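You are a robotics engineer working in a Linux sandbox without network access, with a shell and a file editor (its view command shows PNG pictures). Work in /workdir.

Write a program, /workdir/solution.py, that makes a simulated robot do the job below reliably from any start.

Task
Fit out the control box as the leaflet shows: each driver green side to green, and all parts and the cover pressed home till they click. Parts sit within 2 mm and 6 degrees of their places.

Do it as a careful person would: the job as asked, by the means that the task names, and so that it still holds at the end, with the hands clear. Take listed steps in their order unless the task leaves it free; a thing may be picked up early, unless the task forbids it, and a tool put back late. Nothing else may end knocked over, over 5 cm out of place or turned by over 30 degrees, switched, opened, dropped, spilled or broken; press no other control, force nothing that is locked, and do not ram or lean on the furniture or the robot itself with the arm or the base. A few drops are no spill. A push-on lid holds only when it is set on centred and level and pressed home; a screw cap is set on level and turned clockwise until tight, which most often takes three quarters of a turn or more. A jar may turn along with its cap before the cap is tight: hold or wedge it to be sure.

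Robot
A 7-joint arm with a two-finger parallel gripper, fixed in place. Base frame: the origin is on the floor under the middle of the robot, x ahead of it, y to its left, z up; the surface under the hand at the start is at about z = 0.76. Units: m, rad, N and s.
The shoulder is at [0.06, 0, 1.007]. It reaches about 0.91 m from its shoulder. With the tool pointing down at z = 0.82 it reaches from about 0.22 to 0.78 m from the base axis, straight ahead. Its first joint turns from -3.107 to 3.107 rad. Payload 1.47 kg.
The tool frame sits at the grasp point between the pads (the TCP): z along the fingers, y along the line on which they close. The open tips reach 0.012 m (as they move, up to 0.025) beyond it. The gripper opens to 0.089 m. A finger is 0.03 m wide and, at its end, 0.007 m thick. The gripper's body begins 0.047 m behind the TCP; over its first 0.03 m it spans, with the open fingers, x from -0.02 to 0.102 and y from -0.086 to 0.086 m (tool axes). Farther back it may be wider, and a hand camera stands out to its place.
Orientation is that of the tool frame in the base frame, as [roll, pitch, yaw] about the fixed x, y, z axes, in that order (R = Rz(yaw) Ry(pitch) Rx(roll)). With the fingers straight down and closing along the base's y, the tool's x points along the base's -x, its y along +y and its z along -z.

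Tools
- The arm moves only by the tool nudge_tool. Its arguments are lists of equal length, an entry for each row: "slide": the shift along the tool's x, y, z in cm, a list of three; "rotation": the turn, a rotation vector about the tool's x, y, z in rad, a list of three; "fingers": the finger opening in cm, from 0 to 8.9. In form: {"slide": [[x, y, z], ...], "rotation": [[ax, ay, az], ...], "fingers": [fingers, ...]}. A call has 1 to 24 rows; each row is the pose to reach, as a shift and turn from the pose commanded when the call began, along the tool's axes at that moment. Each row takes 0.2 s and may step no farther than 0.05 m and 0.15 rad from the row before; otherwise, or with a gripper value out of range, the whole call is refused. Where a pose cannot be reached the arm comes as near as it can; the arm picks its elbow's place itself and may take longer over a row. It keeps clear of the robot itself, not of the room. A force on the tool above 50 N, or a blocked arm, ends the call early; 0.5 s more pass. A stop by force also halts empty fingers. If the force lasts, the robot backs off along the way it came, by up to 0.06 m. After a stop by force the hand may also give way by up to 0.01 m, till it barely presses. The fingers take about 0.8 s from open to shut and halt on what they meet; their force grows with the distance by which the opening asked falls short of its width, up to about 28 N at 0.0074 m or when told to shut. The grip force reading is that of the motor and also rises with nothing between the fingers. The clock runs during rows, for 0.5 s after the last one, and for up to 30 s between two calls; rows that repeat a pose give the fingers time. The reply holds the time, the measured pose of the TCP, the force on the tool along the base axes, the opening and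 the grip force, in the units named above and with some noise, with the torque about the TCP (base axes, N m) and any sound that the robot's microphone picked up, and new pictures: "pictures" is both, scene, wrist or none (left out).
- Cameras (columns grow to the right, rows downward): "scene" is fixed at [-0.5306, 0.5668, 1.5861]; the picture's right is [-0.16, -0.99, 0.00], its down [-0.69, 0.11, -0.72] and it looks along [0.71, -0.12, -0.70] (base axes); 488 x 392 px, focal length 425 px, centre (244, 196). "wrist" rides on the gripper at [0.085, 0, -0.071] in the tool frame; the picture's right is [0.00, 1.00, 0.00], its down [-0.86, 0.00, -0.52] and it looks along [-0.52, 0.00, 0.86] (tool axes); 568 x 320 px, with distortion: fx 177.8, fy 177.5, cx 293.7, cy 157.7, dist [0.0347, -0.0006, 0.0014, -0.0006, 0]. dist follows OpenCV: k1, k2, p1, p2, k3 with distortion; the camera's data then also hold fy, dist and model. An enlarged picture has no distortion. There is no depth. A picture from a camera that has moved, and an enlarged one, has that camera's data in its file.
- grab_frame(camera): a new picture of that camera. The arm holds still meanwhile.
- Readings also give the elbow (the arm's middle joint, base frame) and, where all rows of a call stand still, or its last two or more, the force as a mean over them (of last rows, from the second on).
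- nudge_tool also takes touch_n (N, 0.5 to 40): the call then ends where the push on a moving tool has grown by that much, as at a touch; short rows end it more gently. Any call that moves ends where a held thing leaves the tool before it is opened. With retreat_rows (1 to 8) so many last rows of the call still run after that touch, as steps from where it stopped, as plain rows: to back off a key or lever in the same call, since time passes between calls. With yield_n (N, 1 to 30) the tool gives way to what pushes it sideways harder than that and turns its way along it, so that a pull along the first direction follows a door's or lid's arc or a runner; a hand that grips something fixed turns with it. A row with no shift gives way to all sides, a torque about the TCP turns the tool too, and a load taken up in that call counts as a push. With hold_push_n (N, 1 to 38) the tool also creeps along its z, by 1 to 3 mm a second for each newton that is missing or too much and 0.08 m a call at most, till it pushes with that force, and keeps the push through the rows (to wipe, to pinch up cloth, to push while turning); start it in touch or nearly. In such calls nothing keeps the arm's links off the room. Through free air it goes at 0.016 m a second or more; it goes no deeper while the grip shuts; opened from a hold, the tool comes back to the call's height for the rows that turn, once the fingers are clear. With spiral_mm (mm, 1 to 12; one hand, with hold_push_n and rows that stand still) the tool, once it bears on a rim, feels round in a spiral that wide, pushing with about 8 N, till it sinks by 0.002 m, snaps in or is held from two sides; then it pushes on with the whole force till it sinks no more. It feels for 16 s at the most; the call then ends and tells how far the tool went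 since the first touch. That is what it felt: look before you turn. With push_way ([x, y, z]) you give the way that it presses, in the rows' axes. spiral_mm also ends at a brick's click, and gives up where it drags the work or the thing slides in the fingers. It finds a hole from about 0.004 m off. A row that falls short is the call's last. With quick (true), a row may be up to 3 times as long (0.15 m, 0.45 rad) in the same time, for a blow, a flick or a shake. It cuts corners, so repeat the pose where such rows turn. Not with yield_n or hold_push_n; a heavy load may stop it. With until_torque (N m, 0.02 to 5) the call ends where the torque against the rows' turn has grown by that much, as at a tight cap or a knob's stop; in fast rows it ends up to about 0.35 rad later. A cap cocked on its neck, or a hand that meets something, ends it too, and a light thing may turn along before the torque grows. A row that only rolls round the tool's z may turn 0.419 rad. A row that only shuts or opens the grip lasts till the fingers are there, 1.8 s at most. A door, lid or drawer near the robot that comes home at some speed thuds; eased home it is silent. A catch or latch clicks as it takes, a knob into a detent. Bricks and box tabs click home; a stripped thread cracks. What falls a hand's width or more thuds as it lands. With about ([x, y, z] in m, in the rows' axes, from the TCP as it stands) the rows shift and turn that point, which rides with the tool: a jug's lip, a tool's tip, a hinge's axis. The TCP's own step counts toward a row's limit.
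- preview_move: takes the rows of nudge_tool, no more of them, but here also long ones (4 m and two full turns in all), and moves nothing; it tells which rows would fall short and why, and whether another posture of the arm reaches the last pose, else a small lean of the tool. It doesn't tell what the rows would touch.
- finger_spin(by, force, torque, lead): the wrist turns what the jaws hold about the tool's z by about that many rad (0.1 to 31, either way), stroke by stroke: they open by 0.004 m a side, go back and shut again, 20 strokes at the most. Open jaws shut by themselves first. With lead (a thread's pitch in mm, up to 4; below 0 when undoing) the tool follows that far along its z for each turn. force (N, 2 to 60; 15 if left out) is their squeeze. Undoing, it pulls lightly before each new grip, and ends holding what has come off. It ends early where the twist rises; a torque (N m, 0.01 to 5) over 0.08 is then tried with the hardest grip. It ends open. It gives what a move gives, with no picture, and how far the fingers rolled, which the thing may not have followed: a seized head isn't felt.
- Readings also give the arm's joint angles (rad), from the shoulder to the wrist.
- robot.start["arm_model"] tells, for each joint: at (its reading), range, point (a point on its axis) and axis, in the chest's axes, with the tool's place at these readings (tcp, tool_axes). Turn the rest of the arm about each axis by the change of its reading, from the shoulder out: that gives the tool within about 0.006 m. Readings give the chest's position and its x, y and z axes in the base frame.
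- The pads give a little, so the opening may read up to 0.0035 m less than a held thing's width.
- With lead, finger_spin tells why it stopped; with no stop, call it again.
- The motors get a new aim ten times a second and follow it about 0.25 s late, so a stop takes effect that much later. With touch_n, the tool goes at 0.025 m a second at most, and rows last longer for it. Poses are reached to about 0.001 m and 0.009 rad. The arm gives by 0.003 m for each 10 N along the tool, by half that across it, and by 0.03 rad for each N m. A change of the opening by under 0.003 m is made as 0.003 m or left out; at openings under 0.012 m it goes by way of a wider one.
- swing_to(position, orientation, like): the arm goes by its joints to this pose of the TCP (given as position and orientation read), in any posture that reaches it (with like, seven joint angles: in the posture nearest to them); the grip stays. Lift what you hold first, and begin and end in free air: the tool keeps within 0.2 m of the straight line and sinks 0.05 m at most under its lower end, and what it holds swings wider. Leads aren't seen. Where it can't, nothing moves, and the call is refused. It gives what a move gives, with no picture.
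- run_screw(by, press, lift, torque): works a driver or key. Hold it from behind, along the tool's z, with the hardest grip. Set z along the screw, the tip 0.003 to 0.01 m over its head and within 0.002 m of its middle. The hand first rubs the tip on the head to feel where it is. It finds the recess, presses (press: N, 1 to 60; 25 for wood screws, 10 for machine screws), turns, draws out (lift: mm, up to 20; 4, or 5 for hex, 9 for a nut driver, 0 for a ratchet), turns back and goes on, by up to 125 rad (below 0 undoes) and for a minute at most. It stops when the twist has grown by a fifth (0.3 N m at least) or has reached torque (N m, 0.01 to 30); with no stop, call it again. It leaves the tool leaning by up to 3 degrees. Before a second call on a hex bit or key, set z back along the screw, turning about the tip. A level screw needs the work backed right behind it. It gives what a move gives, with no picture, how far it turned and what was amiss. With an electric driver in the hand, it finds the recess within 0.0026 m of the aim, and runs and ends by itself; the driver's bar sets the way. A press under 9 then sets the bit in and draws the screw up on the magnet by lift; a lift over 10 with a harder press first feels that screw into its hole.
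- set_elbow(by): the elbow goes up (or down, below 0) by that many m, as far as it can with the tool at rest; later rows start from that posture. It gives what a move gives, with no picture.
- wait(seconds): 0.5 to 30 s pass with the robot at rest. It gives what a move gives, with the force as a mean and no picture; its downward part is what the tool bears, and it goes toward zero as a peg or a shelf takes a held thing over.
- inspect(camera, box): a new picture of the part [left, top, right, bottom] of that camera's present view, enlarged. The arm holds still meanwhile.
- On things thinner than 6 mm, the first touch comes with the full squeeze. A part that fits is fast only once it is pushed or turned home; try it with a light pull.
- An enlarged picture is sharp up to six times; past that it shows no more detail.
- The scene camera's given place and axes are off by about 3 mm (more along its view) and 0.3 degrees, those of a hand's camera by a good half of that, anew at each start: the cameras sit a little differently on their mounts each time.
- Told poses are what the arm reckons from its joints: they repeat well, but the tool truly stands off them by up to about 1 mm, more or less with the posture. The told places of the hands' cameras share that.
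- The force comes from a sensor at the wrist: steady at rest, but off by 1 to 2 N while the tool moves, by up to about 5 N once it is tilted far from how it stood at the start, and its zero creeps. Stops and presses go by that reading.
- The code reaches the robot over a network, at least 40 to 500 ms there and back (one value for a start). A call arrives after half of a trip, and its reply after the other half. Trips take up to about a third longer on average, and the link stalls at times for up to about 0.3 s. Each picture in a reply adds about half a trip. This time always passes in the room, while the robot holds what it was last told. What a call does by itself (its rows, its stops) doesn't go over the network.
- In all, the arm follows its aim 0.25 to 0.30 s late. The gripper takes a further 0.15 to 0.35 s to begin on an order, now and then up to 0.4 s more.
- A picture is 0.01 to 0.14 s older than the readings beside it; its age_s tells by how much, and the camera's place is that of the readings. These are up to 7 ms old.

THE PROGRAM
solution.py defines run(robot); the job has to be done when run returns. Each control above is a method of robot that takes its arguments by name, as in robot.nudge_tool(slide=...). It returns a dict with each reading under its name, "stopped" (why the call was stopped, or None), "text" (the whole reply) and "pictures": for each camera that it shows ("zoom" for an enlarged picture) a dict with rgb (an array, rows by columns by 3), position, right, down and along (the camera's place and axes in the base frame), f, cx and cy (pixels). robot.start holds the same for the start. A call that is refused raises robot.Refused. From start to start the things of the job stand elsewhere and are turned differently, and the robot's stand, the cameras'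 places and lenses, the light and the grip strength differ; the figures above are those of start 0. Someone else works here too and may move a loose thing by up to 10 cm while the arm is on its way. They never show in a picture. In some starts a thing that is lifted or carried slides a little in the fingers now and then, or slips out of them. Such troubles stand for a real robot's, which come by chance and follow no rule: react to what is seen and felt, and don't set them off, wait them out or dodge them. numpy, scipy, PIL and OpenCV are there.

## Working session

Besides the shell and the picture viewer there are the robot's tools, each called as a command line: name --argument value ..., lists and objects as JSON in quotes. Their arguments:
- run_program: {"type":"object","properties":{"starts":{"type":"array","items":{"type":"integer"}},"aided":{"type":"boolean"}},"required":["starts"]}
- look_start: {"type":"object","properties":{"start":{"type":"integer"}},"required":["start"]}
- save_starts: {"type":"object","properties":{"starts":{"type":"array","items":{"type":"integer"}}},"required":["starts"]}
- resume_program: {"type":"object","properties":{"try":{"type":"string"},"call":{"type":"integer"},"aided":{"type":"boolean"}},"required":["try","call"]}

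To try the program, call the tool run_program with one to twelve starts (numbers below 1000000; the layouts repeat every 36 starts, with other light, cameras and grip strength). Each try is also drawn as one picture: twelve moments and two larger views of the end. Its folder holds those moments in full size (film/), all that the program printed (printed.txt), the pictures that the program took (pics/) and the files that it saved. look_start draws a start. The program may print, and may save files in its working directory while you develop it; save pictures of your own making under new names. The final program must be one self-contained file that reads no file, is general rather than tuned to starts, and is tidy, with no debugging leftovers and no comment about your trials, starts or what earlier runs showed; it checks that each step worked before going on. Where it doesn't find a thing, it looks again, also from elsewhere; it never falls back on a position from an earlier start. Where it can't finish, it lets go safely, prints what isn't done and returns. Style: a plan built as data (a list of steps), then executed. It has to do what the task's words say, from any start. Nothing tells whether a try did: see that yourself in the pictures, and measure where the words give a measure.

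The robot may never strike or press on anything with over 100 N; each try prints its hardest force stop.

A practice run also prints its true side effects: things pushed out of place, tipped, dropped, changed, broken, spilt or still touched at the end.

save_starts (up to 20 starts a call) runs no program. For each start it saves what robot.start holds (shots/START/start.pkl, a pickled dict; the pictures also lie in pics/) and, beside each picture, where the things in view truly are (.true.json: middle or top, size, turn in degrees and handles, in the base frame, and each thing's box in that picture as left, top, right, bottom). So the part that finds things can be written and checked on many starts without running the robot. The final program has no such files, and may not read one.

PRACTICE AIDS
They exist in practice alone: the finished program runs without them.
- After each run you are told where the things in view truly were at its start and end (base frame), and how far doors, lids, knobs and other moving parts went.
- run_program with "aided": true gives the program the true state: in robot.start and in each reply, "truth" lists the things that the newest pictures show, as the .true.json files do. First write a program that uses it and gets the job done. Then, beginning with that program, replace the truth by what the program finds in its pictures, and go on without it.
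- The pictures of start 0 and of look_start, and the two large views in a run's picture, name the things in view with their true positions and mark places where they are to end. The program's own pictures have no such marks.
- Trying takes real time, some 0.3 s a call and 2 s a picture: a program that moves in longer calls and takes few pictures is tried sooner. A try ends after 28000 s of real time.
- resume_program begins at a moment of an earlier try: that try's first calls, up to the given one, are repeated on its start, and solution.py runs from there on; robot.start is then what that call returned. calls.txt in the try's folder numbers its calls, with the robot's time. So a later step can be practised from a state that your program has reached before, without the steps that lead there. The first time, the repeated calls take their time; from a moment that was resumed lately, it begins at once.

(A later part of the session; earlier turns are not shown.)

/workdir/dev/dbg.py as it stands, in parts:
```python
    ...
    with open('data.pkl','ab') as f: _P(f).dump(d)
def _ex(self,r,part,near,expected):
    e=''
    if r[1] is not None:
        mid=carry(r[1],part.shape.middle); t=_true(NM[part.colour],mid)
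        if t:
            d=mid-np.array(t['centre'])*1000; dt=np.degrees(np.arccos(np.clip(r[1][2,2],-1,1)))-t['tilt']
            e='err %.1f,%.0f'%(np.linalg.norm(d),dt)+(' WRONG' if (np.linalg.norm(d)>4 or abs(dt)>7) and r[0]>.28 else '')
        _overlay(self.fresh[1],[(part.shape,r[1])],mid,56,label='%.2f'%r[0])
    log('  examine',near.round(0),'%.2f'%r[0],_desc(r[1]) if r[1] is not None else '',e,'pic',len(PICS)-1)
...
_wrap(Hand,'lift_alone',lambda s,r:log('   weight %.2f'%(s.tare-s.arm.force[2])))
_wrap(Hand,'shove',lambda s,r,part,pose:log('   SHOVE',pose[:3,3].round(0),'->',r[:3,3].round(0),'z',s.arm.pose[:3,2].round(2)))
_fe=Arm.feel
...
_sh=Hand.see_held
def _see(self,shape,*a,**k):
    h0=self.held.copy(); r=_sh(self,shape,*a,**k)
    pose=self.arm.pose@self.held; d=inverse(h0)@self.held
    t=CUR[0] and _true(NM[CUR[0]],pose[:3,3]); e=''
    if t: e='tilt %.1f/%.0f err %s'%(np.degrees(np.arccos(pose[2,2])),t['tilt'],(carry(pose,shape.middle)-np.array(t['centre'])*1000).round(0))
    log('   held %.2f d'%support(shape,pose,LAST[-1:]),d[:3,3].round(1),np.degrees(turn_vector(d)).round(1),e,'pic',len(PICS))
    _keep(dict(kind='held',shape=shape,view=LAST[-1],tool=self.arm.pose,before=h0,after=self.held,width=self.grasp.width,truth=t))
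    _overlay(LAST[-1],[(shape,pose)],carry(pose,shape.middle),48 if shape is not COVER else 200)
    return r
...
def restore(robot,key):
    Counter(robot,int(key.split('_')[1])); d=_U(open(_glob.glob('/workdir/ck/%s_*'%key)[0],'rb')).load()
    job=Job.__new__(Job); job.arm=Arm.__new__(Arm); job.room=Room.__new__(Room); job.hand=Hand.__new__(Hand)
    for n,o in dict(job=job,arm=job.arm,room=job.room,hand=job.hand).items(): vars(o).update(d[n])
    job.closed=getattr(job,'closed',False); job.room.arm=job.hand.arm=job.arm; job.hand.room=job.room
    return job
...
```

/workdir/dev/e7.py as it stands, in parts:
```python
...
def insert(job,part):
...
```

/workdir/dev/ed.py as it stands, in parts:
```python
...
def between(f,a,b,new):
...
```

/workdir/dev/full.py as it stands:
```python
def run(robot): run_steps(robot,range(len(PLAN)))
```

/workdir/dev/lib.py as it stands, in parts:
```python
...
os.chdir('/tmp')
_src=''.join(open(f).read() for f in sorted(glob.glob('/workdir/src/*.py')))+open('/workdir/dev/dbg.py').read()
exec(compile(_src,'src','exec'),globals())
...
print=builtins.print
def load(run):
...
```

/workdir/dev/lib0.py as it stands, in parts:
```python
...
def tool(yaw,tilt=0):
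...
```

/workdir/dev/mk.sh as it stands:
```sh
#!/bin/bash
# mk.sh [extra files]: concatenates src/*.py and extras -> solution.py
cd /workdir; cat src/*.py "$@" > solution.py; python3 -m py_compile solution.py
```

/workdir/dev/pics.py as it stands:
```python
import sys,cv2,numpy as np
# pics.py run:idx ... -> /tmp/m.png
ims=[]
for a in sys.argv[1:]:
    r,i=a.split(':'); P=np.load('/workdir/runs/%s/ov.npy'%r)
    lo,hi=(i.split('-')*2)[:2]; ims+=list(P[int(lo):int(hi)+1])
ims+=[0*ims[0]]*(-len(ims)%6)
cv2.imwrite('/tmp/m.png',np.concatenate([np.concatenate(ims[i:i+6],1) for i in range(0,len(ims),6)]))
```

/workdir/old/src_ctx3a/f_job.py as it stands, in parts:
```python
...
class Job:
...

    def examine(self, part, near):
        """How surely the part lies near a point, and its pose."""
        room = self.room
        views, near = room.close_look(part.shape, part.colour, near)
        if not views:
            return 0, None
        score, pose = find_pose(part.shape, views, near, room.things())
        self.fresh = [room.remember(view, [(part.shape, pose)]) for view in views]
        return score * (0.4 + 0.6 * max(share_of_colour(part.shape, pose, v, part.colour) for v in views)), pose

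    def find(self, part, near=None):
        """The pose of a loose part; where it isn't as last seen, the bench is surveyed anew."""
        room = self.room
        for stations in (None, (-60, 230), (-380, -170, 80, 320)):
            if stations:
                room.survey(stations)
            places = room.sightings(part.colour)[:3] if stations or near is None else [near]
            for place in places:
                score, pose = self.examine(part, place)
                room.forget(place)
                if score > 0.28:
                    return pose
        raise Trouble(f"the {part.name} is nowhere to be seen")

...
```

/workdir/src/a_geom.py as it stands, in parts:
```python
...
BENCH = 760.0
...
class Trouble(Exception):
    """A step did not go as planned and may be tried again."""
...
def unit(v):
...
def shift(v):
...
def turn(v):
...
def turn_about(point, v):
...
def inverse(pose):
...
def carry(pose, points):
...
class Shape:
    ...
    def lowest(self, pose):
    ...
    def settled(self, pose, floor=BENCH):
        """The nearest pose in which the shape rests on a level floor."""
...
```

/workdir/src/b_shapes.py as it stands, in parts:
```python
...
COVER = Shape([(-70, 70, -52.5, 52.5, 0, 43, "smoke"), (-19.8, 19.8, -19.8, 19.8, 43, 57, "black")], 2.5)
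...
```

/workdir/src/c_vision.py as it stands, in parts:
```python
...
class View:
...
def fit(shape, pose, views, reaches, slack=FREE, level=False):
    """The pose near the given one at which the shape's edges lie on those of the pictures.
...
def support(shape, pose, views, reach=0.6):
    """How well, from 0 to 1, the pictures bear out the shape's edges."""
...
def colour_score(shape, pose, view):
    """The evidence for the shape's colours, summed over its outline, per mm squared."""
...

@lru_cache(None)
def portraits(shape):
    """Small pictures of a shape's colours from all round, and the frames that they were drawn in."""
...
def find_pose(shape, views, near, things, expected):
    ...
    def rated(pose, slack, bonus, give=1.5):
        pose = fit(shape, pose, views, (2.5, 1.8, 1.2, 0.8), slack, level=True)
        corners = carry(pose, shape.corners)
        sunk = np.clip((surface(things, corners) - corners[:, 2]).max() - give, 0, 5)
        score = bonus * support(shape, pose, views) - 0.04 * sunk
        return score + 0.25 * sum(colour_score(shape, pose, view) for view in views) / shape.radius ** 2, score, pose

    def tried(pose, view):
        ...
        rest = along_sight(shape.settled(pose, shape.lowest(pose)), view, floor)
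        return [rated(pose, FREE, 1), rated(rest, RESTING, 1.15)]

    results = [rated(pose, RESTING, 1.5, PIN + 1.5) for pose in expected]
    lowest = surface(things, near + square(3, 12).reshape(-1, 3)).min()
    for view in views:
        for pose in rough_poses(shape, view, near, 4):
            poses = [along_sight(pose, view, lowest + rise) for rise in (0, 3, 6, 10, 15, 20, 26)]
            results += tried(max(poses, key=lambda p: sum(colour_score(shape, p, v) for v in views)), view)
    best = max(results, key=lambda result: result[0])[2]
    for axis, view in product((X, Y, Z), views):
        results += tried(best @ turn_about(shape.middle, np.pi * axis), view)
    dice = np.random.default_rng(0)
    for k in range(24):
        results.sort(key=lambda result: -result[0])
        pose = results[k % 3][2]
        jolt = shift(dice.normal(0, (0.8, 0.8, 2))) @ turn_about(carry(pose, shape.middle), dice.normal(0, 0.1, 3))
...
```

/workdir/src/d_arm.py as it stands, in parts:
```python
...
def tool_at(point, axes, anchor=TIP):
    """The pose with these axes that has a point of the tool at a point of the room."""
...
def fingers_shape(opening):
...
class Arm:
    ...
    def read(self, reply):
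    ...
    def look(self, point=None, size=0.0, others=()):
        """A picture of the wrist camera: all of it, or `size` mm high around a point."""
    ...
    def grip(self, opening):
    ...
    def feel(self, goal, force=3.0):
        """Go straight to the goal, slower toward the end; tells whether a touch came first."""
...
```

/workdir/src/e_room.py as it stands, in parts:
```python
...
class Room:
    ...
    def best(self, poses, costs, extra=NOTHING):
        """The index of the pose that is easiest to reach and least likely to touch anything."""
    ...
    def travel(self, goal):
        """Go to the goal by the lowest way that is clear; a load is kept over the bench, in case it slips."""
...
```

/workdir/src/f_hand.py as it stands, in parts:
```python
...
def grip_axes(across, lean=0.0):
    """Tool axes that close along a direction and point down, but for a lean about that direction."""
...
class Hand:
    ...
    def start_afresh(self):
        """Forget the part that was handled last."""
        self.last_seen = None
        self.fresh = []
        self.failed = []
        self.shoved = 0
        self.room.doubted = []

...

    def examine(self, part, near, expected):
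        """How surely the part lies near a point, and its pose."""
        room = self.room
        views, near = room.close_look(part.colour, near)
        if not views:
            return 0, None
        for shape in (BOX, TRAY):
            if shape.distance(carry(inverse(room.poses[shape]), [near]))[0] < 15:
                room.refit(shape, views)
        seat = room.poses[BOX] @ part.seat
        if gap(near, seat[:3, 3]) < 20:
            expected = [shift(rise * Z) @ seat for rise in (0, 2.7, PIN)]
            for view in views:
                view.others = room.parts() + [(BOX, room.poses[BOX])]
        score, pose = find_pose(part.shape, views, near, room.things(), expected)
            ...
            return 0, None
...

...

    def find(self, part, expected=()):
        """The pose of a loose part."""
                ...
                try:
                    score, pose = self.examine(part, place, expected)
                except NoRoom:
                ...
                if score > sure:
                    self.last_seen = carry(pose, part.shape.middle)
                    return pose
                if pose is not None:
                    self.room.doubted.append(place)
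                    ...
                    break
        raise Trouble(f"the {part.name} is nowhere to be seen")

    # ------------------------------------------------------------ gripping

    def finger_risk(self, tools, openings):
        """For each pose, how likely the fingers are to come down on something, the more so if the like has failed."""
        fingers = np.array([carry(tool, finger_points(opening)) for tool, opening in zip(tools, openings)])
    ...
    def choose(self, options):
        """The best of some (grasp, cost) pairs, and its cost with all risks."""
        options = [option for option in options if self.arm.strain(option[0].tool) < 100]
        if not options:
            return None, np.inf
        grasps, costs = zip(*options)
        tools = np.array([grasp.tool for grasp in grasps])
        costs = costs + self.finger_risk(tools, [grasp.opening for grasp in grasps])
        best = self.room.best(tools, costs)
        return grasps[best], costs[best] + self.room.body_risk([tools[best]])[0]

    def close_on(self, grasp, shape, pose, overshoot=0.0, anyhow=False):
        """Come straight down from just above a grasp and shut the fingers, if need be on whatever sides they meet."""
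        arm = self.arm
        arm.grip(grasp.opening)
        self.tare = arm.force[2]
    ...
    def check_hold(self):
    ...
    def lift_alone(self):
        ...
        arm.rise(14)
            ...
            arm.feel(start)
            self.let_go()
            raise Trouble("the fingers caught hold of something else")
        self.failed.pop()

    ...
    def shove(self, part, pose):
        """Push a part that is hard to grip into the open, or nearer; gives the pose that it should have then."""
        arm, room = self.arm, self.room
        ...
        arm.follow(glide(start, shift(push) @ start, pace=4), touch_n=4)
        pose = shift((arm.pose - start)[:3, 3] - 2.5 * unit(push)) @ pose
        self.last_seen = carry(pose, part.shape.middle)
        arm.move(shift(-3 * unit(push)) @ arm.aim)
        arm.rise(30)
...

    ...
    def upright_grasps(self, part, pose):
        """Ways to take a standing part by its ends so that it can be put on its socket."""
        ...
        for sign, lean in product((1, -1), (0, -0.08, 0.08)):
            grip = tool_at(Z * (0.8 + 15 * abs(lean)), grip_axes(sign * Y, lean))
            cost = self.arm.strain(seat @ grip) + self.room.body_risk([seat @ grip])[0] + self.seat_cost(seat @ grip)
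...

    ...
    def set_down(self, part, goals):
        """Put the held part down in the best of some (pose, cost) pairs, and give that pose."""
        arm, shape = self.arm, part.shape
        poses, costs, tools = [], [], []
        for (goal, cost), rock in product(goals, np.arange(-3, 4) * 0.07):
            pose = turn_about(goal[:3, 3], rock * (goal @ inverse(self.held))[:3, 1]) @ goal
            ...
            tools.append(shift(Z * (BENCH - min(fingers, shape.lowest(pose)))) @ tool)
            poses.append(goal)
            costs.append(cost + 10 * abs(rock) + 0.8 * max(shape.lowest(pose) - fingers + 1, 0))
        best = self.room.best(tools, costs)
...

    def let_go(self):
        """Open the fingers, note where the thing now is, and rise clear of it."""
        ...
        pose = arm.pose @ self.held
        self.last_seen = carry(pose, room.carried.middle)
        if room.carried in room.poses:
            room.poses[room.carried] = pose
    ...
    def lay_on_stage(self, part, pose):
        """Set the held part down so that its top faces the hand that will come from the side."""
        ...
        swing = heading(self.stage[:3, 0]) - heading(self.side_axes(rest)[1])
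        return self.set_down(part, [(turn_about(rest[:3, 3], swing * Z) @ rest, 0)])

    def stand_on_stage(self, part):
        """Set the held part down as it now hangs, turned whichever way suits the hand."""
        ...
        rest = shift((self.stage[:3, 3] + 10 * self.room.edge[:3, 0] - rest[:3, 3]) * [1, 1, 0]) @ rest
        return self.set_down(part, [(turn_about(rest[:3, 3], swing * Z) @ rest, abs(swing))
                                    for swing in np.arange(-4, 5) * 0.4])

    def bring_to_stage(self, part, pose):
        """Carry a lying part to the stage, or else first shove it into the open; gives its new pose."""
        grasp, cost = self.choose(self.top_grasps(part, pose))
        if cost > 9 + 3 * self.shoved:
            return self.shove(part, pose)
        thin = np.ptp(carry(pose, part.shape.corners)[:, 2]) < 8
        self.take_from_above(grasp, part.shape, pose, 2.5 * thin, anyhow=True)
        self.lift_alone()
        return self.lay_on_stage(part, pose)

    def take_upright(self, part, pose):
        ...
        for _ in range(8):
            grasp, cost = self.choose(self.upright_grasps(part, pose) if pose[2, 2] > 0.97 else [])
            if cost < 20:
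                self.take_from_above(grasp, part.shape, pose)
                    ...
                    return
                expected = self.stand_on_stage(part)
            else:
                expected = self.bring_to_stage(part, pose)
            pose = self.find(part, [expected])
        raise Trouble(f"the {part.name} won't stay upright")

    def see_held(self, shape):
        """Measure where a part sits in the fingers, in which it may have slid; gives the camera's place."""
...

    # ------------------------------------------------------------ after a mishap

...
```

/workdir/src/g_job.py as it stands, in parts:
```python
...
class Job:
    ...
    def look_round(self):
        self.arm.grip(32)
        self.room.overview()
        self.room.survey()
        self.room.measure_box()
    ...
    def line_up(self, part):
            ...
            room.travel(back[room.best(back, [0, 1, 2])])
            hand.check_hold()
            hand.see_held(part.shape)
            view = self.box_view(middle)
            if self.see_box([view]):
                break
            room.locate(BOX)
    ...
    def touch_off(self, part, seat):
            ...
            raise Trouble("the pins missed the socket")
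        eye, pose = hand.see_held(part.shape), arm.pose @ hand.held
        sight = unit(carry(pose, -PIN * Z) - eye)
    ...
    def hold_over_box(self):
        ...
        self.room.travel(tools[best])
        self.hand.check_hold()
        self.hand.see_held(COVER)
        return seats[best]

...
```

```bash
cd /workdir && for s in 50 52 55; do sed -n '/fit the bed relay/,/put on/p' runs/041_start$s/log.txt | grep -v "examine\|==\|box True" | cut -c1-170; done; python3 dev/pics.py 041_start50:44-46 041_start52:43-45 041_start55:46-48 041_start44:43-45
```

```text
>> fit the bed relay [t=1041 call 583]
   grasp 1.0 tip [538. 201. 761.] z [ 0.  0. -1.] cam 0.1 open 32/22 cov 0.83 strain 0.0 risk 0.0 0.0
   gripped w 22.3 held [-12.2   0.   18.1]
   weight 0.12
   gripped w 22.3 held [-6.   0.  33.1]
   held 0.60 d [ 2.  -0.2 -2.5] [-0.   2.8 -0. ] tilt 2.8/0 err [-0. -3. -2.] pic 44
   held 0.54 d [ 0.2 -0.1 -0.1] [ 0.1 -0.1 -0.1] tilt 0.2/3 err [-0. -4. -2.] pic 45
   held 0.44 d [ 0.1  0.  -0. ] [-0.1 -0.   0. ] tilt 0.4/3 err [-0. -4. -2.] pic 46
   rim d [-2.2 -0.1  1.7]
   press (True, np.float64(5.8)) z0 800.4 0.4@4 1.1@6 1.1@10 1.2@12 1.3@15 2.0@18 2.1@22 6.2@18 side 3
   press (False, np.float64(0.5)) z0 812.2 0.1@3 0.3@6 0.3@10 0.5@11 0.5@15 0.5@18 0.5@22 0.5@24 0.6@27 0.6@30 0.6@34 side 3
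   sits True share 0.96 sup 0.66 [-1.  1.  1.] pic 47
>> put on the cover [t=1172 call 659]
>> fit the bed relay [t=1195 call 575]
   grasp 1.0 tip [450. 246. 761.] z [ 0.  0. -1.] cam 0.5 open 32/22 cov 0.83 strain 0.0 risk 0.0 0.0
   gripped w 22.4 held [-12.7   0.   18.5]
   weight 0.30
   gripped w 22.4 held [-6.2  0.  32.8]
   held 0.34 d [ 1.5 -0.  -2.2] [-0.   5.4  0. ] tilt 5.5/1 err [ 0. -2. -3.] pic 43
   held 0.35 d [ 0.3 -0.2 -0. ] [-0.1 -2.6  0. ] tilt 2.3/5 err [ 0. -3. -3.] pic 44
   held 0.24 d [ 0.2  0.2 -0.1] [ 0.1 -0.3 -0. ] tilt 0.4/3 err [ 1. -3. -2.] pic 45
   rim d [-2.2  0.   1.8]
   press (True, np.float64(6.1)) z0 800.7 0.9@2 1.8@5 2.5@8 2.8@11 3.5@15 3.5@18 3.8@22 7.0@19 side 2
   press (False, np.float64(0.6)) z0 812.1 0.1@3 0.4@8 0.4@11 0.6@15 0.6@18 0.6@21 0.7@26 0.7@28 0.7@33 0.7@36 side 2
   sits True share 0.96 sup 0.61 [-0.  0.  1.] pic 46
>> put on the cover [t=1346 call 651]
>> fit the bed relay [t=1265 call 636]
   survey
   grasp 3.1 tip [601. 181. 766.] z [ 0.  0. -1.] cam 1.6 open 32/22 cov 0.50 strain 0.1 risk 0.0 0.0
   gripped w 22.4 held [12.7  0.  23.6]
   weight 0.17
   gripped w 22.4 held [-6.1  0.  33.2]
   held 0.35 d [ 1.2  0.  -2.3] [ 0.2  4.5 -0.1] tilt 4.8/1 err [-0. -3. -2.] pic 46
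   held 0.39 d [ 0.5 -0.1 -0.1] [-0.1 -1.7  0.1] tilt 1.7/5 err [-0. -3. -3.] pic 47
   held 0.38 d [ 0.1 -0.  -0. ] [ 0.1 -0.1 -0. ] tilt 0.4/3 err [-0. -3. -2.] pic 48
   rim d [-2.6 -0.1  2. ]
   press (True, np.float64(5.5)) z0 800.3 0.6@4 1.4@7 1.7@9 1.6@11 1.6@13 1.8@17 1.9@20 2.9@22 6.1@20 side 2
   press (False, np.float64(0.4)) z0 812.3 0.1@3 0.3@6 0.4@9 0.3@12 0.4@14 0.4@17 0.4@21 0.4@23 0.4@26 0.4@28 0.4@32 0.4@34 0.5@38 side 4
   sits True share 0.95 sup 0.50 [-0.  1.  0.] pic 49
>> put on the cover [t=1446 call 733]
```

View /tmp/m.png

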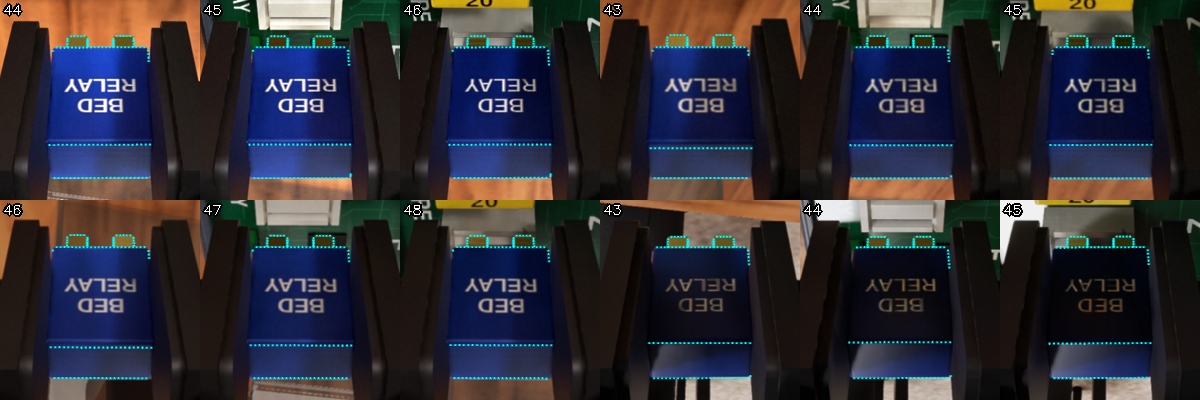

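```bash
cd /workdir && cat > dev/held4.py <<'E'
exec(open('/workdir/dev/lib.py').read())
D=[]
for run in sorted(os.listdir('/workdir/runs')):
    if run[:3] not in ('039','041'): continue
    prev=None
    for k,d in enumerate(load(run)):
        if d.get('kind')=='held' and prev!='held' and d['shape'] is not COVER and d['truth'] and d['truth']['tilt']<90: D.append((run,k,d))
        prev=d.get('kind')
t=lambda p:np.degrees(np.arccos(min(p[2,2],1)))
for slack,rocks,pen in (((1.5,1,1.5,.02,.1,.02),(0,-.12,.12),.03),((1.5,1,1.5,.02,.03,.02),(0,-.12,.12),.08),((1,1,1,.02,.015,.02),(0,-.12,.12),.08),((.7,1,1,.02,.01,.02),(0,),.03)):
    E={}
    for run,k,d in D:
        sh,v=d['shape'],d['view']; pose=d['tool']@d['before']; res=[]
        for slide,rock in product((0,-1.5,1.5,3,5,7,9),rocks):
            f=fit(sh,shift(-slide*Z)@pose@turn(rock*Y),[v],(2.5,1.8,1.2,.8,.5),slack)
            res.append((support(sh,f,[v])-.03*bool(slide)-pen*bool(rock)-.004*slide,f))
        a=max(res,key=lambda r:r[0])[1]; kind='drv' if len(sh.blocks)>10 else 'fuse' if sh.radius<15 else 'rel'
        e=carry(a,sh.middle)-np.array(d['truth']['centre'])*1000
        E.setdefault(kind,[]).append((abs(t(a)-d['truth']['tilt']),np.linalg.norm(e),t(a)))
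    print(slack,pen)
    for kind,e in E.items():
        e=np.array(e); print('  ',kind,len(e),'tilt err mean %.1f max %.1f'%(e[:,0].mean(),e[:,0].max()),'pos mean %.1f max %.1f'%(e[:,1].mean(),e[:,1].max()),np.sort(e[:,1])[-4:])
E
time python3 dev/held4.py
```

```text
(1.5, 1, 1.5, 0.02, 0.1, 0.02) 0.03
   drv 50 tilt err mean 0.7 max 2.7 pos mean 0.9 max 1.6 [1.38 1.46 1.57 1.59]
   fuse 25 tilt err mean 0.7 max 1.8 pos mean 0.9 max 2.1 [1.41 1.42 1.52 2.07]
   rel 12 tilt err mean 1.0 max 2.1 pos mean 2.1 max 3.2 [2.74 2.88 3.04 3.22]
(1.5, 1, 1.5, 0.02, 0.03, 0.02) 0.08
   drv 50 tilt err mean 0.4 max 0.8 pos mean 0.9 max 1.6 [1.38 1.46 1.52 1.6 ]
   fuse 25 tilt err mean 0.9 max 1.9 pos mean 0.9 max 2.0 [1.39 1.39 1.41 1.97]
   rel 12 tilt err mean 0.5 max 0.7 pos mean 2.0 max 3.0 [2.69 2.71 2.94 3.  ]
(1, 1, 1, 0.02, 0.015, 0.02) 0.08
   drv 50 tilt err mean 0.3 max 0.8 pos mean 0.8 max 1.5 [1.39 1.41 1.43 1.51]
   fuse 25 tilt err mean 1.0 max 1.9 pos mean 0.9 max 2.0 [1.37 1.4  1.54 2.01]
   rel 12 tilt err mean 0.4 max 0.7 pos mean 1.6 max 2.9 [2.04 2.29 2.32 2.92]
(0.7, 1, 1, 0.02, 0.01, 0.02) 0.03
   drv 50 tilt err mean 0.3 max 0.8 pos mean 0.8 max 1.5 [1.36 1.39 1.47 1.48]
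   fuse 25 tilt err mean 1.0 max 1.8 pos mean 0.9 max 2.1 [1.4  1.49 1.58 2.1 ]
   rel 12 tilt err mean 0.4 max 0.7 pos mean 1.3 max 2.6 [1.24 2.04 2.27 2.61]
real	2m8.715s
user	2m7.610s
sys	0m1.307s
```

```bash
cd /workdir && cp -r src old/src_ctx8 && cat dev/ed.py && python3 - <<'E'
import sys; sys.path.insert(0,'dev')
def sub(f,a,b):
    s=open(f).read(); assert s.count(a)==1,(f,a,s.count(a)); open(f,'w').write(s.replace(a,b))
H='src/f_hand.py'; J='src/g_job.py'; V='src/c_vision.py'
sub(H,'''        self.last_seen = None
        self.fresh = []
''','''        self.last_seen = None
        self.expected = []
        self.fresh = []
''')
sub(H,'''    def examine(self, part, near, expected):
        """How surely the part lies near a point, and its pose."""
        room = self.room
''','''    def examine(self, part, near):
        """How surely the part lies near a point, and its pose."""
        room, expected = self.room, self.expected
''')
sub(H,'def find(self, part, expected=()):','def find(self, part):')
sub(H,'self.examine(part, place, expected)','self.examine(part, place)')
sub(H,'''                    self.last_seen = carry(pose, part.shape.middle)
                    return pose
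''','''                    self.last_seen, self.expected = carry(pose, part.shape.middle), []
                    return pose
''')
sub(H,'''        raise Trouble(f"the {part.name} is nowhere to be seen")
''','''        raise Trouble(f"the {part.name} is nowhere to be seen")

    def expect(self, shape, pose):
        """Note where a thing should be found next."""
        self.last_seen, self.expected = carry(pose, shape.middle), [pose]
''')
sub(H,'''        """Push a part that is hard to grip into the open, or nearer; gives the pose that it should have then."""''','''        """Push a part that is hard to grip into the open, or nearer."""''')
sub(H,'''        if not options:
            return pose
''','''        if not options:
            return
''')
sub(H,'''        pose = shift((arm.pose - start)[:3, 3] - 2.5 * unit(push)) @ pose
        self.last_seen = carry(pose, part.shape.middle)
''','''        self.expect(part.shape, shift((arm.pose - start)[:3, 3] - 2.5 * unit(push)) @ pose)
''')
sub(H,'''        arm.grip(32)
        return pose
''','''        arm.grip(32)
''')
sub(H,'grip = tool_at(Z * (0.8 + 15 * abs(lean)), grip_axes(sign * Y, lean))','grip = tool_at(0 * Z, grip_axes(sign * Y, lean))')
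sub(H,'''        """Put the held part down in the best of some (pose, cost) pairs, and give that pose."""
        arm, shape = self.arm, part.shape
        poses, costs, tools = [], [], []
''','''        """Put the held part down in the best of some (pose, cost) pairs."""
        arm, shape = self.arm, part.shape
        costs, tools = [], []
''')
sub(H,'''            poses.append(goal)
''','')
sub(H,'''        best = self.room.best(tools, costs)
        self.room.travel(shift(16 * Z) @ tools[best])
        arm.feel(shift(-3 * Z) @ tools[best])
        self.room.stale |= arm.pose[2, 3] > tools[best][2, 3] + 9
        self.let_go()
        return poses[best]
''','''        tool = tools[self.room.best(tools, costs)]
        self.room.travel(shift(16 * Z) @ tool)
        arm.feel(shift(-3 * Z) @ tool)
        self.room.stale |= arm.pose[2, 3] > tool[2, 3] + 9
        self.let_go()
''')
sub(H,'''        self.last_seen = carry(pose, room.carried.middle)
''','''        self.expect(room.carried, room.carried.settled(pose))
''')
sub(H,'        return self.set_down(part, [(turn_about(rest[:3, 3], swing * Z) @ rest, 0)])','        self.set_down(part, [(turn_about(rest[:3, 3], swing * Z) @ rest, 0)])')
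sub(H,'''        return self.set_down(part, [(turn_about(rest[:3, 3], swing * Z) @ rest, abs(swing))
                                    for swing in np.arange(-4, 5) * 0.4])
''','''        swings = np.arange(-4, 5) * 0.4
        self.set_down(part, [(turn_about(rest[:3, 3], swing * Z) @ rest, abs(swing)) for swing in swings])
''')
sub(H,'''or else first shove it into the open; gives its new pose."""''','''or else first shove it into the open."""''')
sub(H,'''            return self.shove(part, pose)
''','''            self.shove(part, pose)
            return
''')
sub(H,'        return self.lay_on_stage(part, pose)','        self.lay_on_stage(part, pose)')
sub(H,'''            grasp, cost = self.choose(self.upright_grasps(part, pose) if pose[2, 2] > 0.97 else [])
''','''            upright = pose[2, 2] > 0.97
            if upright and part.shape.lowest(pose) < BENCH + 3:
                pose = part.shape.settled(pose)
            grasp, cost = self.choose(self.upright_grasps(part, pose) if upright else [])
''')
sub(H,'''                expected = self.stand_on_stage(part)
            else:
                expected = self.bring_to_stage(part, pose)
            pose = self.find(part, [expected])
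''','''                self.stand_on_stage(part)
            else:
                self.bring_to_stage(part, pose)
            pose = self.find(part)
''')
s=open(H).read(); a=s.index('    def see_held('); b=s.index('    # ------------------------------------------------------------ after a mishap')
s=s[:a]+'''    def see_held(self):
        """Measure where the held thing sits in the fingers, in which it may have slid; gives the camera's place."""
        self.check_hold()
        arm, shape = self.arm, self.room.carried
        pose, fingers = arm.pose @ self.held, (fingers_shape(self.grasp.width), arm.pose)
        view = arm.look(carry(pose, shape.middle), 22 + 1.6 * shape.radius, [fingers])

        def fitted(start):
            return fit(shape, start, [view], (2.5, 1.8, 1.2, 0.8, 0.5), (0.8, 1, 1, 0.02, 0.015, 0.02))

        results = []
        for slide, rock in product((0, -1.5, 1.5, 3, 5, 7, 9), (0, -0.12, 0.12)):
            found = fitted(shift(-slide * Z) @ pose @ turn(rock * Y))
            results.append((support(shape, found, [view]) - 0.03 * bool(slide) - 0.004 * slide - 0.6 * abs(rock), found))
        pose = max(results, key=lambda result: result[0])[1]
        if shape is not COVER:
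            pose = max(pose, fitted(pose @ turn_about(shape.middle, np.pi * X)),
                       key=lambda p: support(shape, p, [view]) + colour_rating(shape, p, [view]))
        self.held = inverse(arm.pose) @ pose
        if pose[2, 2] < 0.85:
            raise Trouble("it doesn't hang upright in the fingers")
        return view.eye

'''+s[b:]
open(H,'w').write(s)
sub(H,'''            self.let_go()
            self.last_seen[2] = BENCH + 8
''','''            self.let_go()
''')
sub(V,'''        return score + 0.25 * sum(colour_score(shape, pose, view) for view in views) / shape.radius ** 2, score, pose
''','''        return score + colour_rating(shape, pose, views), score, pose
''')
sub(V,'''@lru_cache(None)
''','''def colour_rating(shape, pose, views):
    """The evidence for the shape's colours, on the scale of the support for its edges."""
    return 0.25 * sum(colour_score(shape, pose, view) for view in views) / shape.radius ** 2


@lru_cache(None)
''')
sub(V,"key=lambda p: sum(colour_score(shape, p, v) for v in views)), view)","key=lambda p: colour_rating(shape, p, views)), view)")
sub(J,'''            hand.check_hold()
            hand.see_held(part.shape)
            view''','''            hand.see_held()
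            view''')
sub(J,'''        hand.check_hold()
        hand.see_held(part.shape)
        if abs(hand.held[2, 2]) < 0.85:
            raise Trouble(f"the {part.name} has turned in the fingers")
''','''        hand.see_held()
''')
sub(J,'eye, pose = hand.see_held(part.shape), arm.pose @ hand.held','eye, pose = hand.see_held(), arm.pose @ hand.held')
sub(J,'''        self.hand.check_hold()
        self.hand.see_held(COVER)
''','''        self.hand.see_held()
''')
sub(J,'''            hand.check_hold()
            hand.see_held(COVER)
''','''            hand.see_held()
''')
D='dev/dbg.py'
sub(D,'def _ex(self,r,part,near,expected):','def _ex(self,r,part,near):')
sub(D,"pose[:3,3].round(0),'->',r[:3,3].round(0),","pose[:3,3].round(0),'->',s.last_seen.round(0),")
sub(D,'''def _see(self,shape,*a,**k):
    h0=self.held.copy(); r=_sh(self,shape,*a,**k)
''','''def _see(self):
    h0=self.held.copy(); shape=self.room.carried; r=_sh(self)
''')
sub(D,"job.closed=getattr(job,'closed',False);","job.closed=getattr(job,'closed',False); job.hand.expected=getattr(job.hand,'expected',[]);")
E
awk 'length>120{print FILENAME": "FNR}' src/*.py; bash dev/mk.sh dev/dbg.py dev/full.py
```

```text
def sub(f,a,b,n=1):
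    f='/workdir/src/'+f if '/' not in f else f
    s=open(f).read(); assert s.count(a)==n,(f,a,s.count(a))
    open(f,'w').write(s.replace(a,b))
def between(f,a,b,new):
    f='/workdir/src/'+f if '/' not in f else f
    s=open(f).read(); i=s.index(a); j=s.index(b,i+1) if b else len(s)
    open(f,'w').write(s[:i]+new+s[j:])
src/f_hand.py: 429
```

```bash
cd /workdir && python3 - <<'E'
import sys; sys.path.insert(0,'dev')
from ed import *
between('f_hand.py','        def fitted(start):','        self.held = inverse(arm.pose) @ pose\n        if pose[2, 2]','''        def rated(start, cost):
            found = fit(shape, start, [view], (2.5, 1.8, 1.2, 0.8, 0.5), (0.8, 1, 1, 0.02, 0.015, 0.02))
            return support(shape, found, [view]) - cost, found

        results = [rated(shift(-slide * Z) @ pose @ turn(rock * Y), 0.03 * bool(slide) + slide / 250 + 0.6 * abs(rock))
                   for slide, rock in product((0, -1.5, 1.5, 3, 5, 7, 9), (0, -0.12, 0.12))]
        pose = max(results, key=lambda result: result[0])[1]
        if shape is not COVER:
            results = rated(pose, 0), rated(pose @ turn_about(shape.middle, np.pi * X), 0.03)
            pose = max(results, key=lambda result: result[0] + colour_rating(shape, result[1], [view]))[1]
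''')
E
awk 'length>120{print FILENAME": "FNR}' src/*.py; bash dev/mk.sh dev/dbg.py dev/full.py; sed -n '/def see_held/,/after a mishap/p' src/f_hand.py
```

```text
    def see_held(self):
        """Measure where the held thing sits in the fingers, in which it may have slid; gives the camera's place."""
        self.check_hold()
        arm, shape = self.arm, self.room.carried
        pose, fingers = arm.pose @ self.held, (fingers_shape(self.grasp.width), arm.pose)
        view = arm.look(carry(pose, shape.middle), 22 + 1.6 * shape.radius, [fingers])

        def rated(start, cost):
            found = fit(shape, start, [view], (2.5, 1.8, 1.2, 0.8, 0.5), (0.8, 1, 1, 0.02, 0.015, 0.02))
            return support(shape, found, [view]) - cost, found

        results = [rated(shift(-slide * Z) @ pose @ turn(rock * Y), 0.03 * bool(slide) + slide / 250 + 0.6 * abs(rock))
                   for slide, rock in product((0, -1.5, 1.5, 3, 5, 7, 9), (0, -0.12, 0.12))]
        pose = max(results, key=lambda result: result[0])[1]
        if shape is not COVER:
            results = rated(pose, 0), rated(pose @ turn_about(shape.middle, np.pi * X), 0.03)
            pose = max(results, key=lambda result: result[0] + colour_rating(shape, result[1], [view]))[1]
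        self.held = inverse(arm.pose) @ pose
        if pose[2, 2] < 0.85:
            raise Trouble("it doesn't hang upright in the fingers")
        return view.eye

    # ------------------------------------------------------------ after a mishap
```

run_program --starts '[40,42,43,47,73,75]' --aided true

```text
start 40: the program ran to its end; ended at 1609 s after 746 calls; force stops 0; side effects: none; picture: runs/042_start40/film.png
truly, at the start (base frame, m): control box middle [0.708, -0.085, 0.774], turned 0.0 degrees; motor driver middle [0.683, 0.192, 0.772], turned 137.0 degrees; motor driver middle [0.647, 0.087, 0.771], turned -61.0 degrees; motor driver middle [0.781, 0.151, 0.767], turned -114.0 degrees; extruder driver middle [0.63, -0.005, 0.767], turned -100.0 degrees; ten-amp fuse middle [0.588, -0.15, 0.762], turned -169.0 degrees; twenty-amp fuse middle [0.587, 0.177, 0.762], turned 51.0 degrees; bed relay middle [0.715, 0.011, 0.768], turned 13.0 degrees; fan cover middle [0.713, -0.294, 0.789], turned 99.0 degrees
truly, at the end (base frame, m): control box middle [0.708, -0.085, 0.774], turned 0.0 degrees; motor driver middle [0.723, -0.061, 0.792], turned 0.0 degrees; motor driver middle [0.663, -0.06, 0.792], turned 0.0 degrees; motor driver middle [0.693, -0.06, 0.792], turned 0.0 degrees; extruder driver middle [0.753, -0.061, 0.792], turned 0.0 degrees; ten-amp fuse middle [0.663, -0.106, 0.79], turned 0.0 degrees; twenty-amp fuse middle [0.691, -0.106, 0.79], turned 0.0 degrees; bed relay middle [0.724, -0.107, 0.797], turned 180.0 degrees; fan cover middle [0.708, -0.085, 0.806], turned 0.0 degrees; flux brush middle [0.815, -0.01, 0.769], turned -90.0 degrees; test cradle clamp middle [0.9, -0.043, 0.847], turned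 to 105.0 degrees (shut 0.0, open 105.0); test cradle middle [0.905, -0.11, 0.776], turned -90.0 degrees; sensor board middle [0.835, -0.26, 0.764], turned -85.0 degrees; lithium cell middle [0.848, 0.069, 0.769], turned -85.0 degrees; black banana plug middle [0.943, -0.09, 0.793], turned -90.0 degrees; red banana plug middle [0.943, -0.13, 0.793], turned -90.0 degrees
truly, parts that move: test cradle clamp turns from 0 (shut) to 105 (open) degrees: 105 at the start, 105 to 105 on the way, 105 at the end; heat gun trigger slides from 0 (shut) to 8 (open) mm: -0 at the start, -0 to -0 on the way, -0 at the end; soldering station power switch turns from -12 (shut) to 12 (open) degrees: -12 at the start, -12 to -12 on the way, -12 at the end; soldering station heat dial turns from 0 (shut) to 180 (open) degrees: 0 at the start, 0 to 0 on the way, 0 at the end

start 42: the program ran to its end; ended at 1710 s after 926 calls; force stops 1, the hardest at 50 N; side effects: none; picture: runs/042_start42/film.png
truly, at the start (base frame, m): control box middle [0.512, 0.115, 0.774], turned -16.0 degrees; motor driver middle [0.528, 0.36, 0.772], turned 165.0 degrees; motor driver middle [0.456, 0.243, 0.767], turned -71.0 degrees; motor driver middle [0.643, 0.179, 0.767], turned -8.0 degrees; extruder driver middle [0.431, 0.319, 0.767], turned 112.0 degrees; ten-amp fuse middle [0.599, 0.029, 0.762], turned 56.0 degrees; twenty-amp fuse middle [0.514, 0.01, 0.762], turned -169.0 degrees; bed relay middle [0.638, 0.275, 0.768], turned -115.0 degrees; fan cover middle [0.492, -0.154, 0.789], turned 80.0 degrees; test cradle clamp middle [0.75, 0.057, 0.847], turned to 105.0 degrees (shut 0.0, open 105.0); flux brush middle [0.665, 0.09, 0.769], turned -90.0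 degrees
truly, at the end (base frame, m): control box middle [0.512, 0.115, 0.774], turned -16.0 degrees; motor driver middle [0.533, 0.135, 0.792], turned -16.0 degrees; motor driver middle [0.505, 0.143, 0.792], turned -16.0 degrees; motor driver middle [0.476, 0.152, 0.792], turned -16.0 degrees; extruder driver middle [0.562, 0.126, 0.792], turned -16.0 degrees; ten-amp fuse middle [0.463, 0.107, 0.79], turned -16.0 degrees; twenty-amp fuse middle [0.49, 0.1, 0.79], turned 164.0 degrees; bed relay middle [0.521, 0.09, 0.797], turned 164.0 degrees; fan cover middle [0.512, 0.115, 0.806], turned 163.0 degrees; flux brush middle [0.678, 0.091, 0.769], turned -92.0 degrees; antistatic holder middle [0.542, 0.29, 0.766], turned -90.0 degrees; lithium cell middle [0.698, 0.169, 0.769], turned -85.0 degrees; test cradle clamp middle [0.75, 0.057, 0.847], turned to 105.0 degrees (shut 0.0, open 105.0); lithium cell middle [0.761, 0.159, 0.769], turned -85.0 degrees; driver board middle [0.705, 0.29, 0.764], turned -82.0 degrees; test cradle middle [0.755, -0.01, 0.776], turned -90.0 degrees
truly, parts that move: test cradle clamp turns from 0 (shut) to 105 (open) degrees: 105 at the start, 105 to 105 on the way, 105 at the end; soldering station power switch turns from -12 (shut) to 12 (open) degrees: -12 at the start, -12 to -12 on the way, -12 at the end; soldering station heat dial turns from 0 (shut) to 180 (open) degrees: 0 at the start, 0 to 0 on the way, 0 at the end; heat gun trigger slides from 0 (shut) to 8 (open) mm: -0 at the start, -0 to -0 on the way, -0 at the end; bench power supply volts dial turns from 0 (shut) to 270 (open) degrees: 0 at the start, 0 to 0 on the way, 0 at the end

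start 43: the program ran to its end; ended at 1438 s after 784 calls; force stops 0; side effects: none; picture: runs/042_start43/film.png
truly, at the start (base frame, m): control box middle [0.539, -0.037, 0.774], turned 168.0 degrees; motor driver middle [0.652, 0.064, 0.767], turned -112.0 degrees; motor driver middle [0.501, 0.312, 0.767], turned -156.0 degrees; motor driver middle [0.672, 0.287, 0.767], turned 127.0 degrees; extruder driver middle [0.476, 0.245, 0.767], turned -149.0 degrees; ten-amp fuse middle [0.642, -0.063, 0.762], turned 119.0 degrees; twenty-amp fuse middle [0.482, 0.146, 0.762], turned 121.0 degrees; bed relay middle [0.588, 0.064, 0.768], turned 60.0 degrees; fan cover middle [0.535, -0.276, 0.789], turned 84.0 degrees; antistatic holder middle [0.592, 0.24, 0.766], turned -90.0 degrees
truly, at the end (base frame, m): control box middle [0.539, -0.037, 0.774], turned 167.0 degrees; motor driver middle [0.578, -0.072, 0.792], turned 167.0 degrees; motor driver middle [0.519, -0.059, 0.792], turned 167.0 degrees; motor driver middle [0.549, -0.065, 0.792], turned 167.0 degrees; extruder driver middle [0.49, -0.052, 0.792], turned 167.0 degrees; ten-amp fuse middle [0.588, -0.027, 0.79], turned -13.0 degrees; twenty-amp fuse middle [0.56, -0.021, 0.79], turned 168.0 degrees; bed relay middle [0.529, -0.014, 0.797], turned -13.0 degrees; fan cover middle [0.539, -0.037, 0.806], turned 167.0 degrees; flux brush middle [0.715, 0.04, 0.769], turned -90.0 degrees; test cradle clamp middle [0.8, 0.007, 0.847], turned to 105.0 degrees (shut 0.0, open 105.0); sensor board middle [0.735, -0.21, 0.764], turned -85.0 degrees; test cradle middle [0.805, -0.06, 0.776], turned -90.0 degrees; antistatic holder middle [0.592, 0.24, 0.766], turned -90.0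 degrees; red banana plug middle [0.843, -0.08, 0.793], turned -90.0 degrees; black test lead middle [0.862, 0.001, 0.775]
truly, parts that move: test cradle clamp turns from 0 (shut) to 105 (open) degrees: 105 at the start, 105 to 105 on the way, 105 at the end; heat gun trigger slides from 0 (shut) to 8 (open) mm: -0 at the start, -0 to -0 on the way, -0 at the end; soldering station power switch turns from -12 (shut) to 12 (open) degrees: -12 at the start, -12 to -12 on the way, -12 at the end; soldering station heat dial turns from 0 (shut) to 180 (open) degrees: 0 at the start, 0 to 0 on the way, 0 at the end; bench power supply power switch turns from -12 (shut) to 12 (open) degrees: -12 at the start, -12 to -12 on the way, -12 at the end

start 47: the program ran to its end; ended at 1488 s after 796 calls; force stops 0; side effects: none; picture: runs/042_start47/film.png
truly, at the start (base frame, m): control box middle [0.586, 0.058, 0.774], turned -3.0 degrees; motor driver middle [0.683, 0.345, 0.767], turned 77.0 degrees; motor driver middle [0.475, 0.361, 0.767], turned -108.0 degrees; motor driver middle [0.712, -0.065, 0.767], turned 89.0 degrees; extruder driver middle [0.488, 0.058, 0.767], turned -16.0 degrees; ten-amp fuse middle [0.697, 0.216, 0.762], turned -74.0 degrees; twenty-amp fuse middle [0.534, 0.265, 0.767], turned 27.0 degrees; bed relay middle [0.544, 0.377, 0.768], turned 121.0 degrees; fan cover middle [0.58, -0.103, 0.789], turned -76.0 degrees; antistatic holder middle [0.555, 0.234, 0.766], turned -83.0 degrees
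truly, at the end (base frame, m): control box middle [0.586, 0.058, 0.774], turned -3.0 degrees; motor driver middle [0.602, 0.082, 0.792], turned -3.0 degrees; motor driver middle [0.572, 0.084, 0.792], turned -3.0 degrees; motor driver middle [0.542, 0.085, 0.792], turned -3.0 degrees; extruder driver middle [0.632, 0.081, 0.792], turned -3.0 degrees; ten-amp fuse middle [0.54, 0.04, 0.79], turned -3.0 degrees; twenty-amp fuse middle [0.568, 0.038, 0.79], turned -3.0 degrees; bed relay middle [0.601, 0.036, 0.797], turned 177.0 degrees; fan cover middle [0.586, 0.058, 0.806], turned -3.0 degrees; flux brush middle [0.715, 0.09, 0.769], turned -90.0 degrees; test cradle clamp middle [0.8, 0.057, 0.847], turned to 105.0 degrees (shut 0.0, open 105.0); antistatic holder middle [0.555, 0.235, 0.766], turned -83.0 degrees; lithium cell middle [0.748, 0.169, 0.769], turned -85.0 degrees; test cradle middle [0.805, -0.01, 0.776], turned -90.0 degrees; lithium cell middle [0.811, 0.159, 0.769], turned -85.0 degrees; black test lead middle [0.862, 0.051, 0.775]
truly, parts that move: test cradle clamp turns from 0 (shut) to 105 (open) degrees: 105 at the start, 105 to 105 on the way, 105 at the end; soldering station power switch turns from -12 (shut) to 12 (open) degrees: -12 at the start, -12 to -12 on the way, -12 at the end; bench power supply volts dial turns from 0 (shut) to 270 (open) degrees: 0 at the start, 0 to 0 on the way, 0 at the end; heat gun trigger slides from 0 (shut) to 8 (open) mm: -0 at the start, -0 to -0 on the way, -0 at the end; soldering station heat dial turns from 0 (shut) to 180 (open) degrees: 0 at the start, 0 to 0 on the way, 0 at the end

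start 73: the program ran to its end; ended at 1818 s after 890 calls; force stops 1, the hardest at 50 N; side effects: none; picture: runs/042_start73/film.png
truly, at the start (base frame, m): control box middle [0.605, 0.101, 0.774], turned -93.0 degrees; motor driver middle [0.691, 0.312, 0.767], turned -78.0 degrees; motor driver middle [0.495, 0.101, 0.767], turned 134.0 degrees; motor driver middle [0.505, 0.243, 0.767], turned 16.0 degrees; extruder driver middle [0.719, 0.209, 0.767], turned -1.0 degrees; ten-amp fuse middle [0.474, 0.002, 0.762], turned 174.0 degrees; twenty-amp fuse middle [0.496, 0.046, 0.762], turned 161.0 degrees; bed relay middle [0.716, 0.266, 0.768], turned 14.0 degrees; fan cover middle [0.577, -0.121, 0.789], turned 59.0 degrees; flux brush middle [0.715, 0.09, 0.769], turned -90.0 degrees; antistatic holder middle [0.592, 0.29, 0.766], turned -90.0 degrees; test cradle clamp middle [0.8, 0.057, 0.847], turned to 105.0 degrees (shut 0.0, open 105.0)
truly, at the end (base frame, m): control box middle [0.606, 0.101, 0.774], turned -93.0 degrees; motor driver middle [0.631, 0.115, 0.792], turned -93.0 degrees; motor driver middle [0.63, 0.085, 0.792], turned -93.0 degrees; motor driver middle [0.633, 0.145, 0.792], turned -93.0 degrees; extruder driver middle [0.628, 0.055, 0.792], turned -93.0 degrees; ten-amp fuse middle [0.587, 0.147, 0.79], turned 86.0 degrees; bed relay middle [0.584, 0.086, 0.797], turned 87.0 degrees; fan cover middle [0.606, 0.101, 0.806], turned 87.0 degrees; flux brush middle [0.715, 0.09, 0.769], turned -90.0 degrees; test cradle clamp middle [0.8, 0.057, 0.847], turned to 105.0 degrees (shut 0.0, open 105.0); lithium cell middle [0.748, 0.169, 0.769], turned -85.0 degrees; antistatic holder middle [0.592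, 0.29, 0.766], turned -90.0 degrees; lithium cell middle [0.811, 0.159, 0.769], turned -85.0 degrees; test cradle middle [0.805, -0.01, 0.776], turned -90.0 degrees; driver board middle [0.755, 0.29, 0.764], turned -82.0 degrees; black test lead middle [0.862, 0.051, 0.775]
truly, parts that move: test cradle clamp turns from 0 (shut) to 105 (open) degrees: 105 at the start, 105 to 105 on the way, 105 at the end; soldering station power switch turns from -12 (shut) to 12 (open) degrees: -12 at the start, -12 to -12 on the way, -12 at the end; soldering station heat dial turns from 0 (shut) to 180 (open) degrees: 0 at the start, 0 to 0 on the way, 0 at the end; heat gun trigger slides from 0 (shut) to 8 (open) mm: -0 at the start, -0 to -0 on the way, -0 at the end

start 75: the program ran to its end; ended at 1397 s after 765 calls; force stops 0; side effects: none; picture: runs/042_start75/film.png
truly, at the start (base frame, m): control box middle [0.672, 0.05, 0.774], turned 178.0 degrees; motor driver middle [0.557, 0.244, 0.767], turned -48.0 degrees; motor driver middle [0.691, 0.317, 0.771], turned 35.0 degrees; motor driver middle [0.736, 0.246, 0.767], turned -122.0 degrees; extruder driver middle [0.771, -0.071, 0.767], turned 107.0 degrees; ten-amp fuse middle [0.688, 0.28, 0.767], turned 48.0 degrees; twenty-amp fuse middle [0.52, -0.004, 0.762], turned 128.0 degrees; bed relay middle [0.558, 0.099, 0.768], turned -37.0 degrees; fan cover middle [0.613, -0.121, 0.789], turned -163.0 degrees; antistatic holder middle [0.643, 0.236, 0.766], turned -86.0 degrees; control box leaflet middle [0.644, 0.566, 0.893], turned -86.0 degrees; driver board middle [0.805, 0.24, 0.764], turned -82.0 degrees; solder reel middle [0.812, 0.34, 0.796], turned -90.0 degrees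; lithium cell middle [0.798, 0.119, 0.769], turned -85.0 degrees
truly, at the end (base frame, m): control box middle [0.672, 0.05, 0.774], turned 178.0 degrees; motor driver middle [0.716, 0.024, 0.792], turned 178.0 degrees; motor driver middle [0.656, 0.026, 0.792], turned 178.0 degrees; motor driver middle [0.686, 0.025, 0.792], turned 178.0 degrees; extruder driver middle [0.626, 0.027, 0.792], turned 178.0 degrees; ten-amp fuse middle [0.717, 0.07, 0.79], turned 178.0 degrees; twenty-amp fuse middle [0.689, 0.07, 0.79], turned 178.0 degrees; bed relay middle [0.657, 0.072, 0.797], turned -2.0 degrees; fan cover middle [0.672, 0.05, 0.806], turned 178.0 degrees; flux brush middle [0.765, 0.04, 0.769], turned -90.0 degrees; test cradle clamp middle [0.85, 0.007, 0.847], turned to 105.0 degrees (shut 0.0, open 105.0); lithium cell middle [0.798, 0.119, 0.769], turned -85.0 degrees; antistatic holder middle [0.642, 0.236, 0.766], turned -85.0 degrees; lithium cell middle [0.861, 0.109, 0.769], turned -85.0 degrees; test cradle middle [0.855, -0.06, 0.776], turned -90.0 degrees; black banana plug middle [0.893, -0.04, 0.793], turned -90.0 degrees
truly, parts that move: test cradle clamp turns from 0 (shut) to 105 (open) degrees: 105 at the start, 105 to 105 on the way, 105 at the end; soldering station power switch turns from -12 (shut) to 12 (open) degrees: -12 at the start, -12 to -12 on the way, -12 at the end; soldering station heat dial turns from 0 (shut) to 180 (open) degrees: 0 at the start, 0 to 0 on the way, 0 at the end; bench power supply volts dial turns from 0 (shut) to 270 (open) degrees: 0 at the start, 0 to 0 on the way, 0 at the end; bench power supply power switch turns from -12 (shut) to 12 (open) degrees: -12 at the start, -12 to -12 on the way,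 -12 at the end
```

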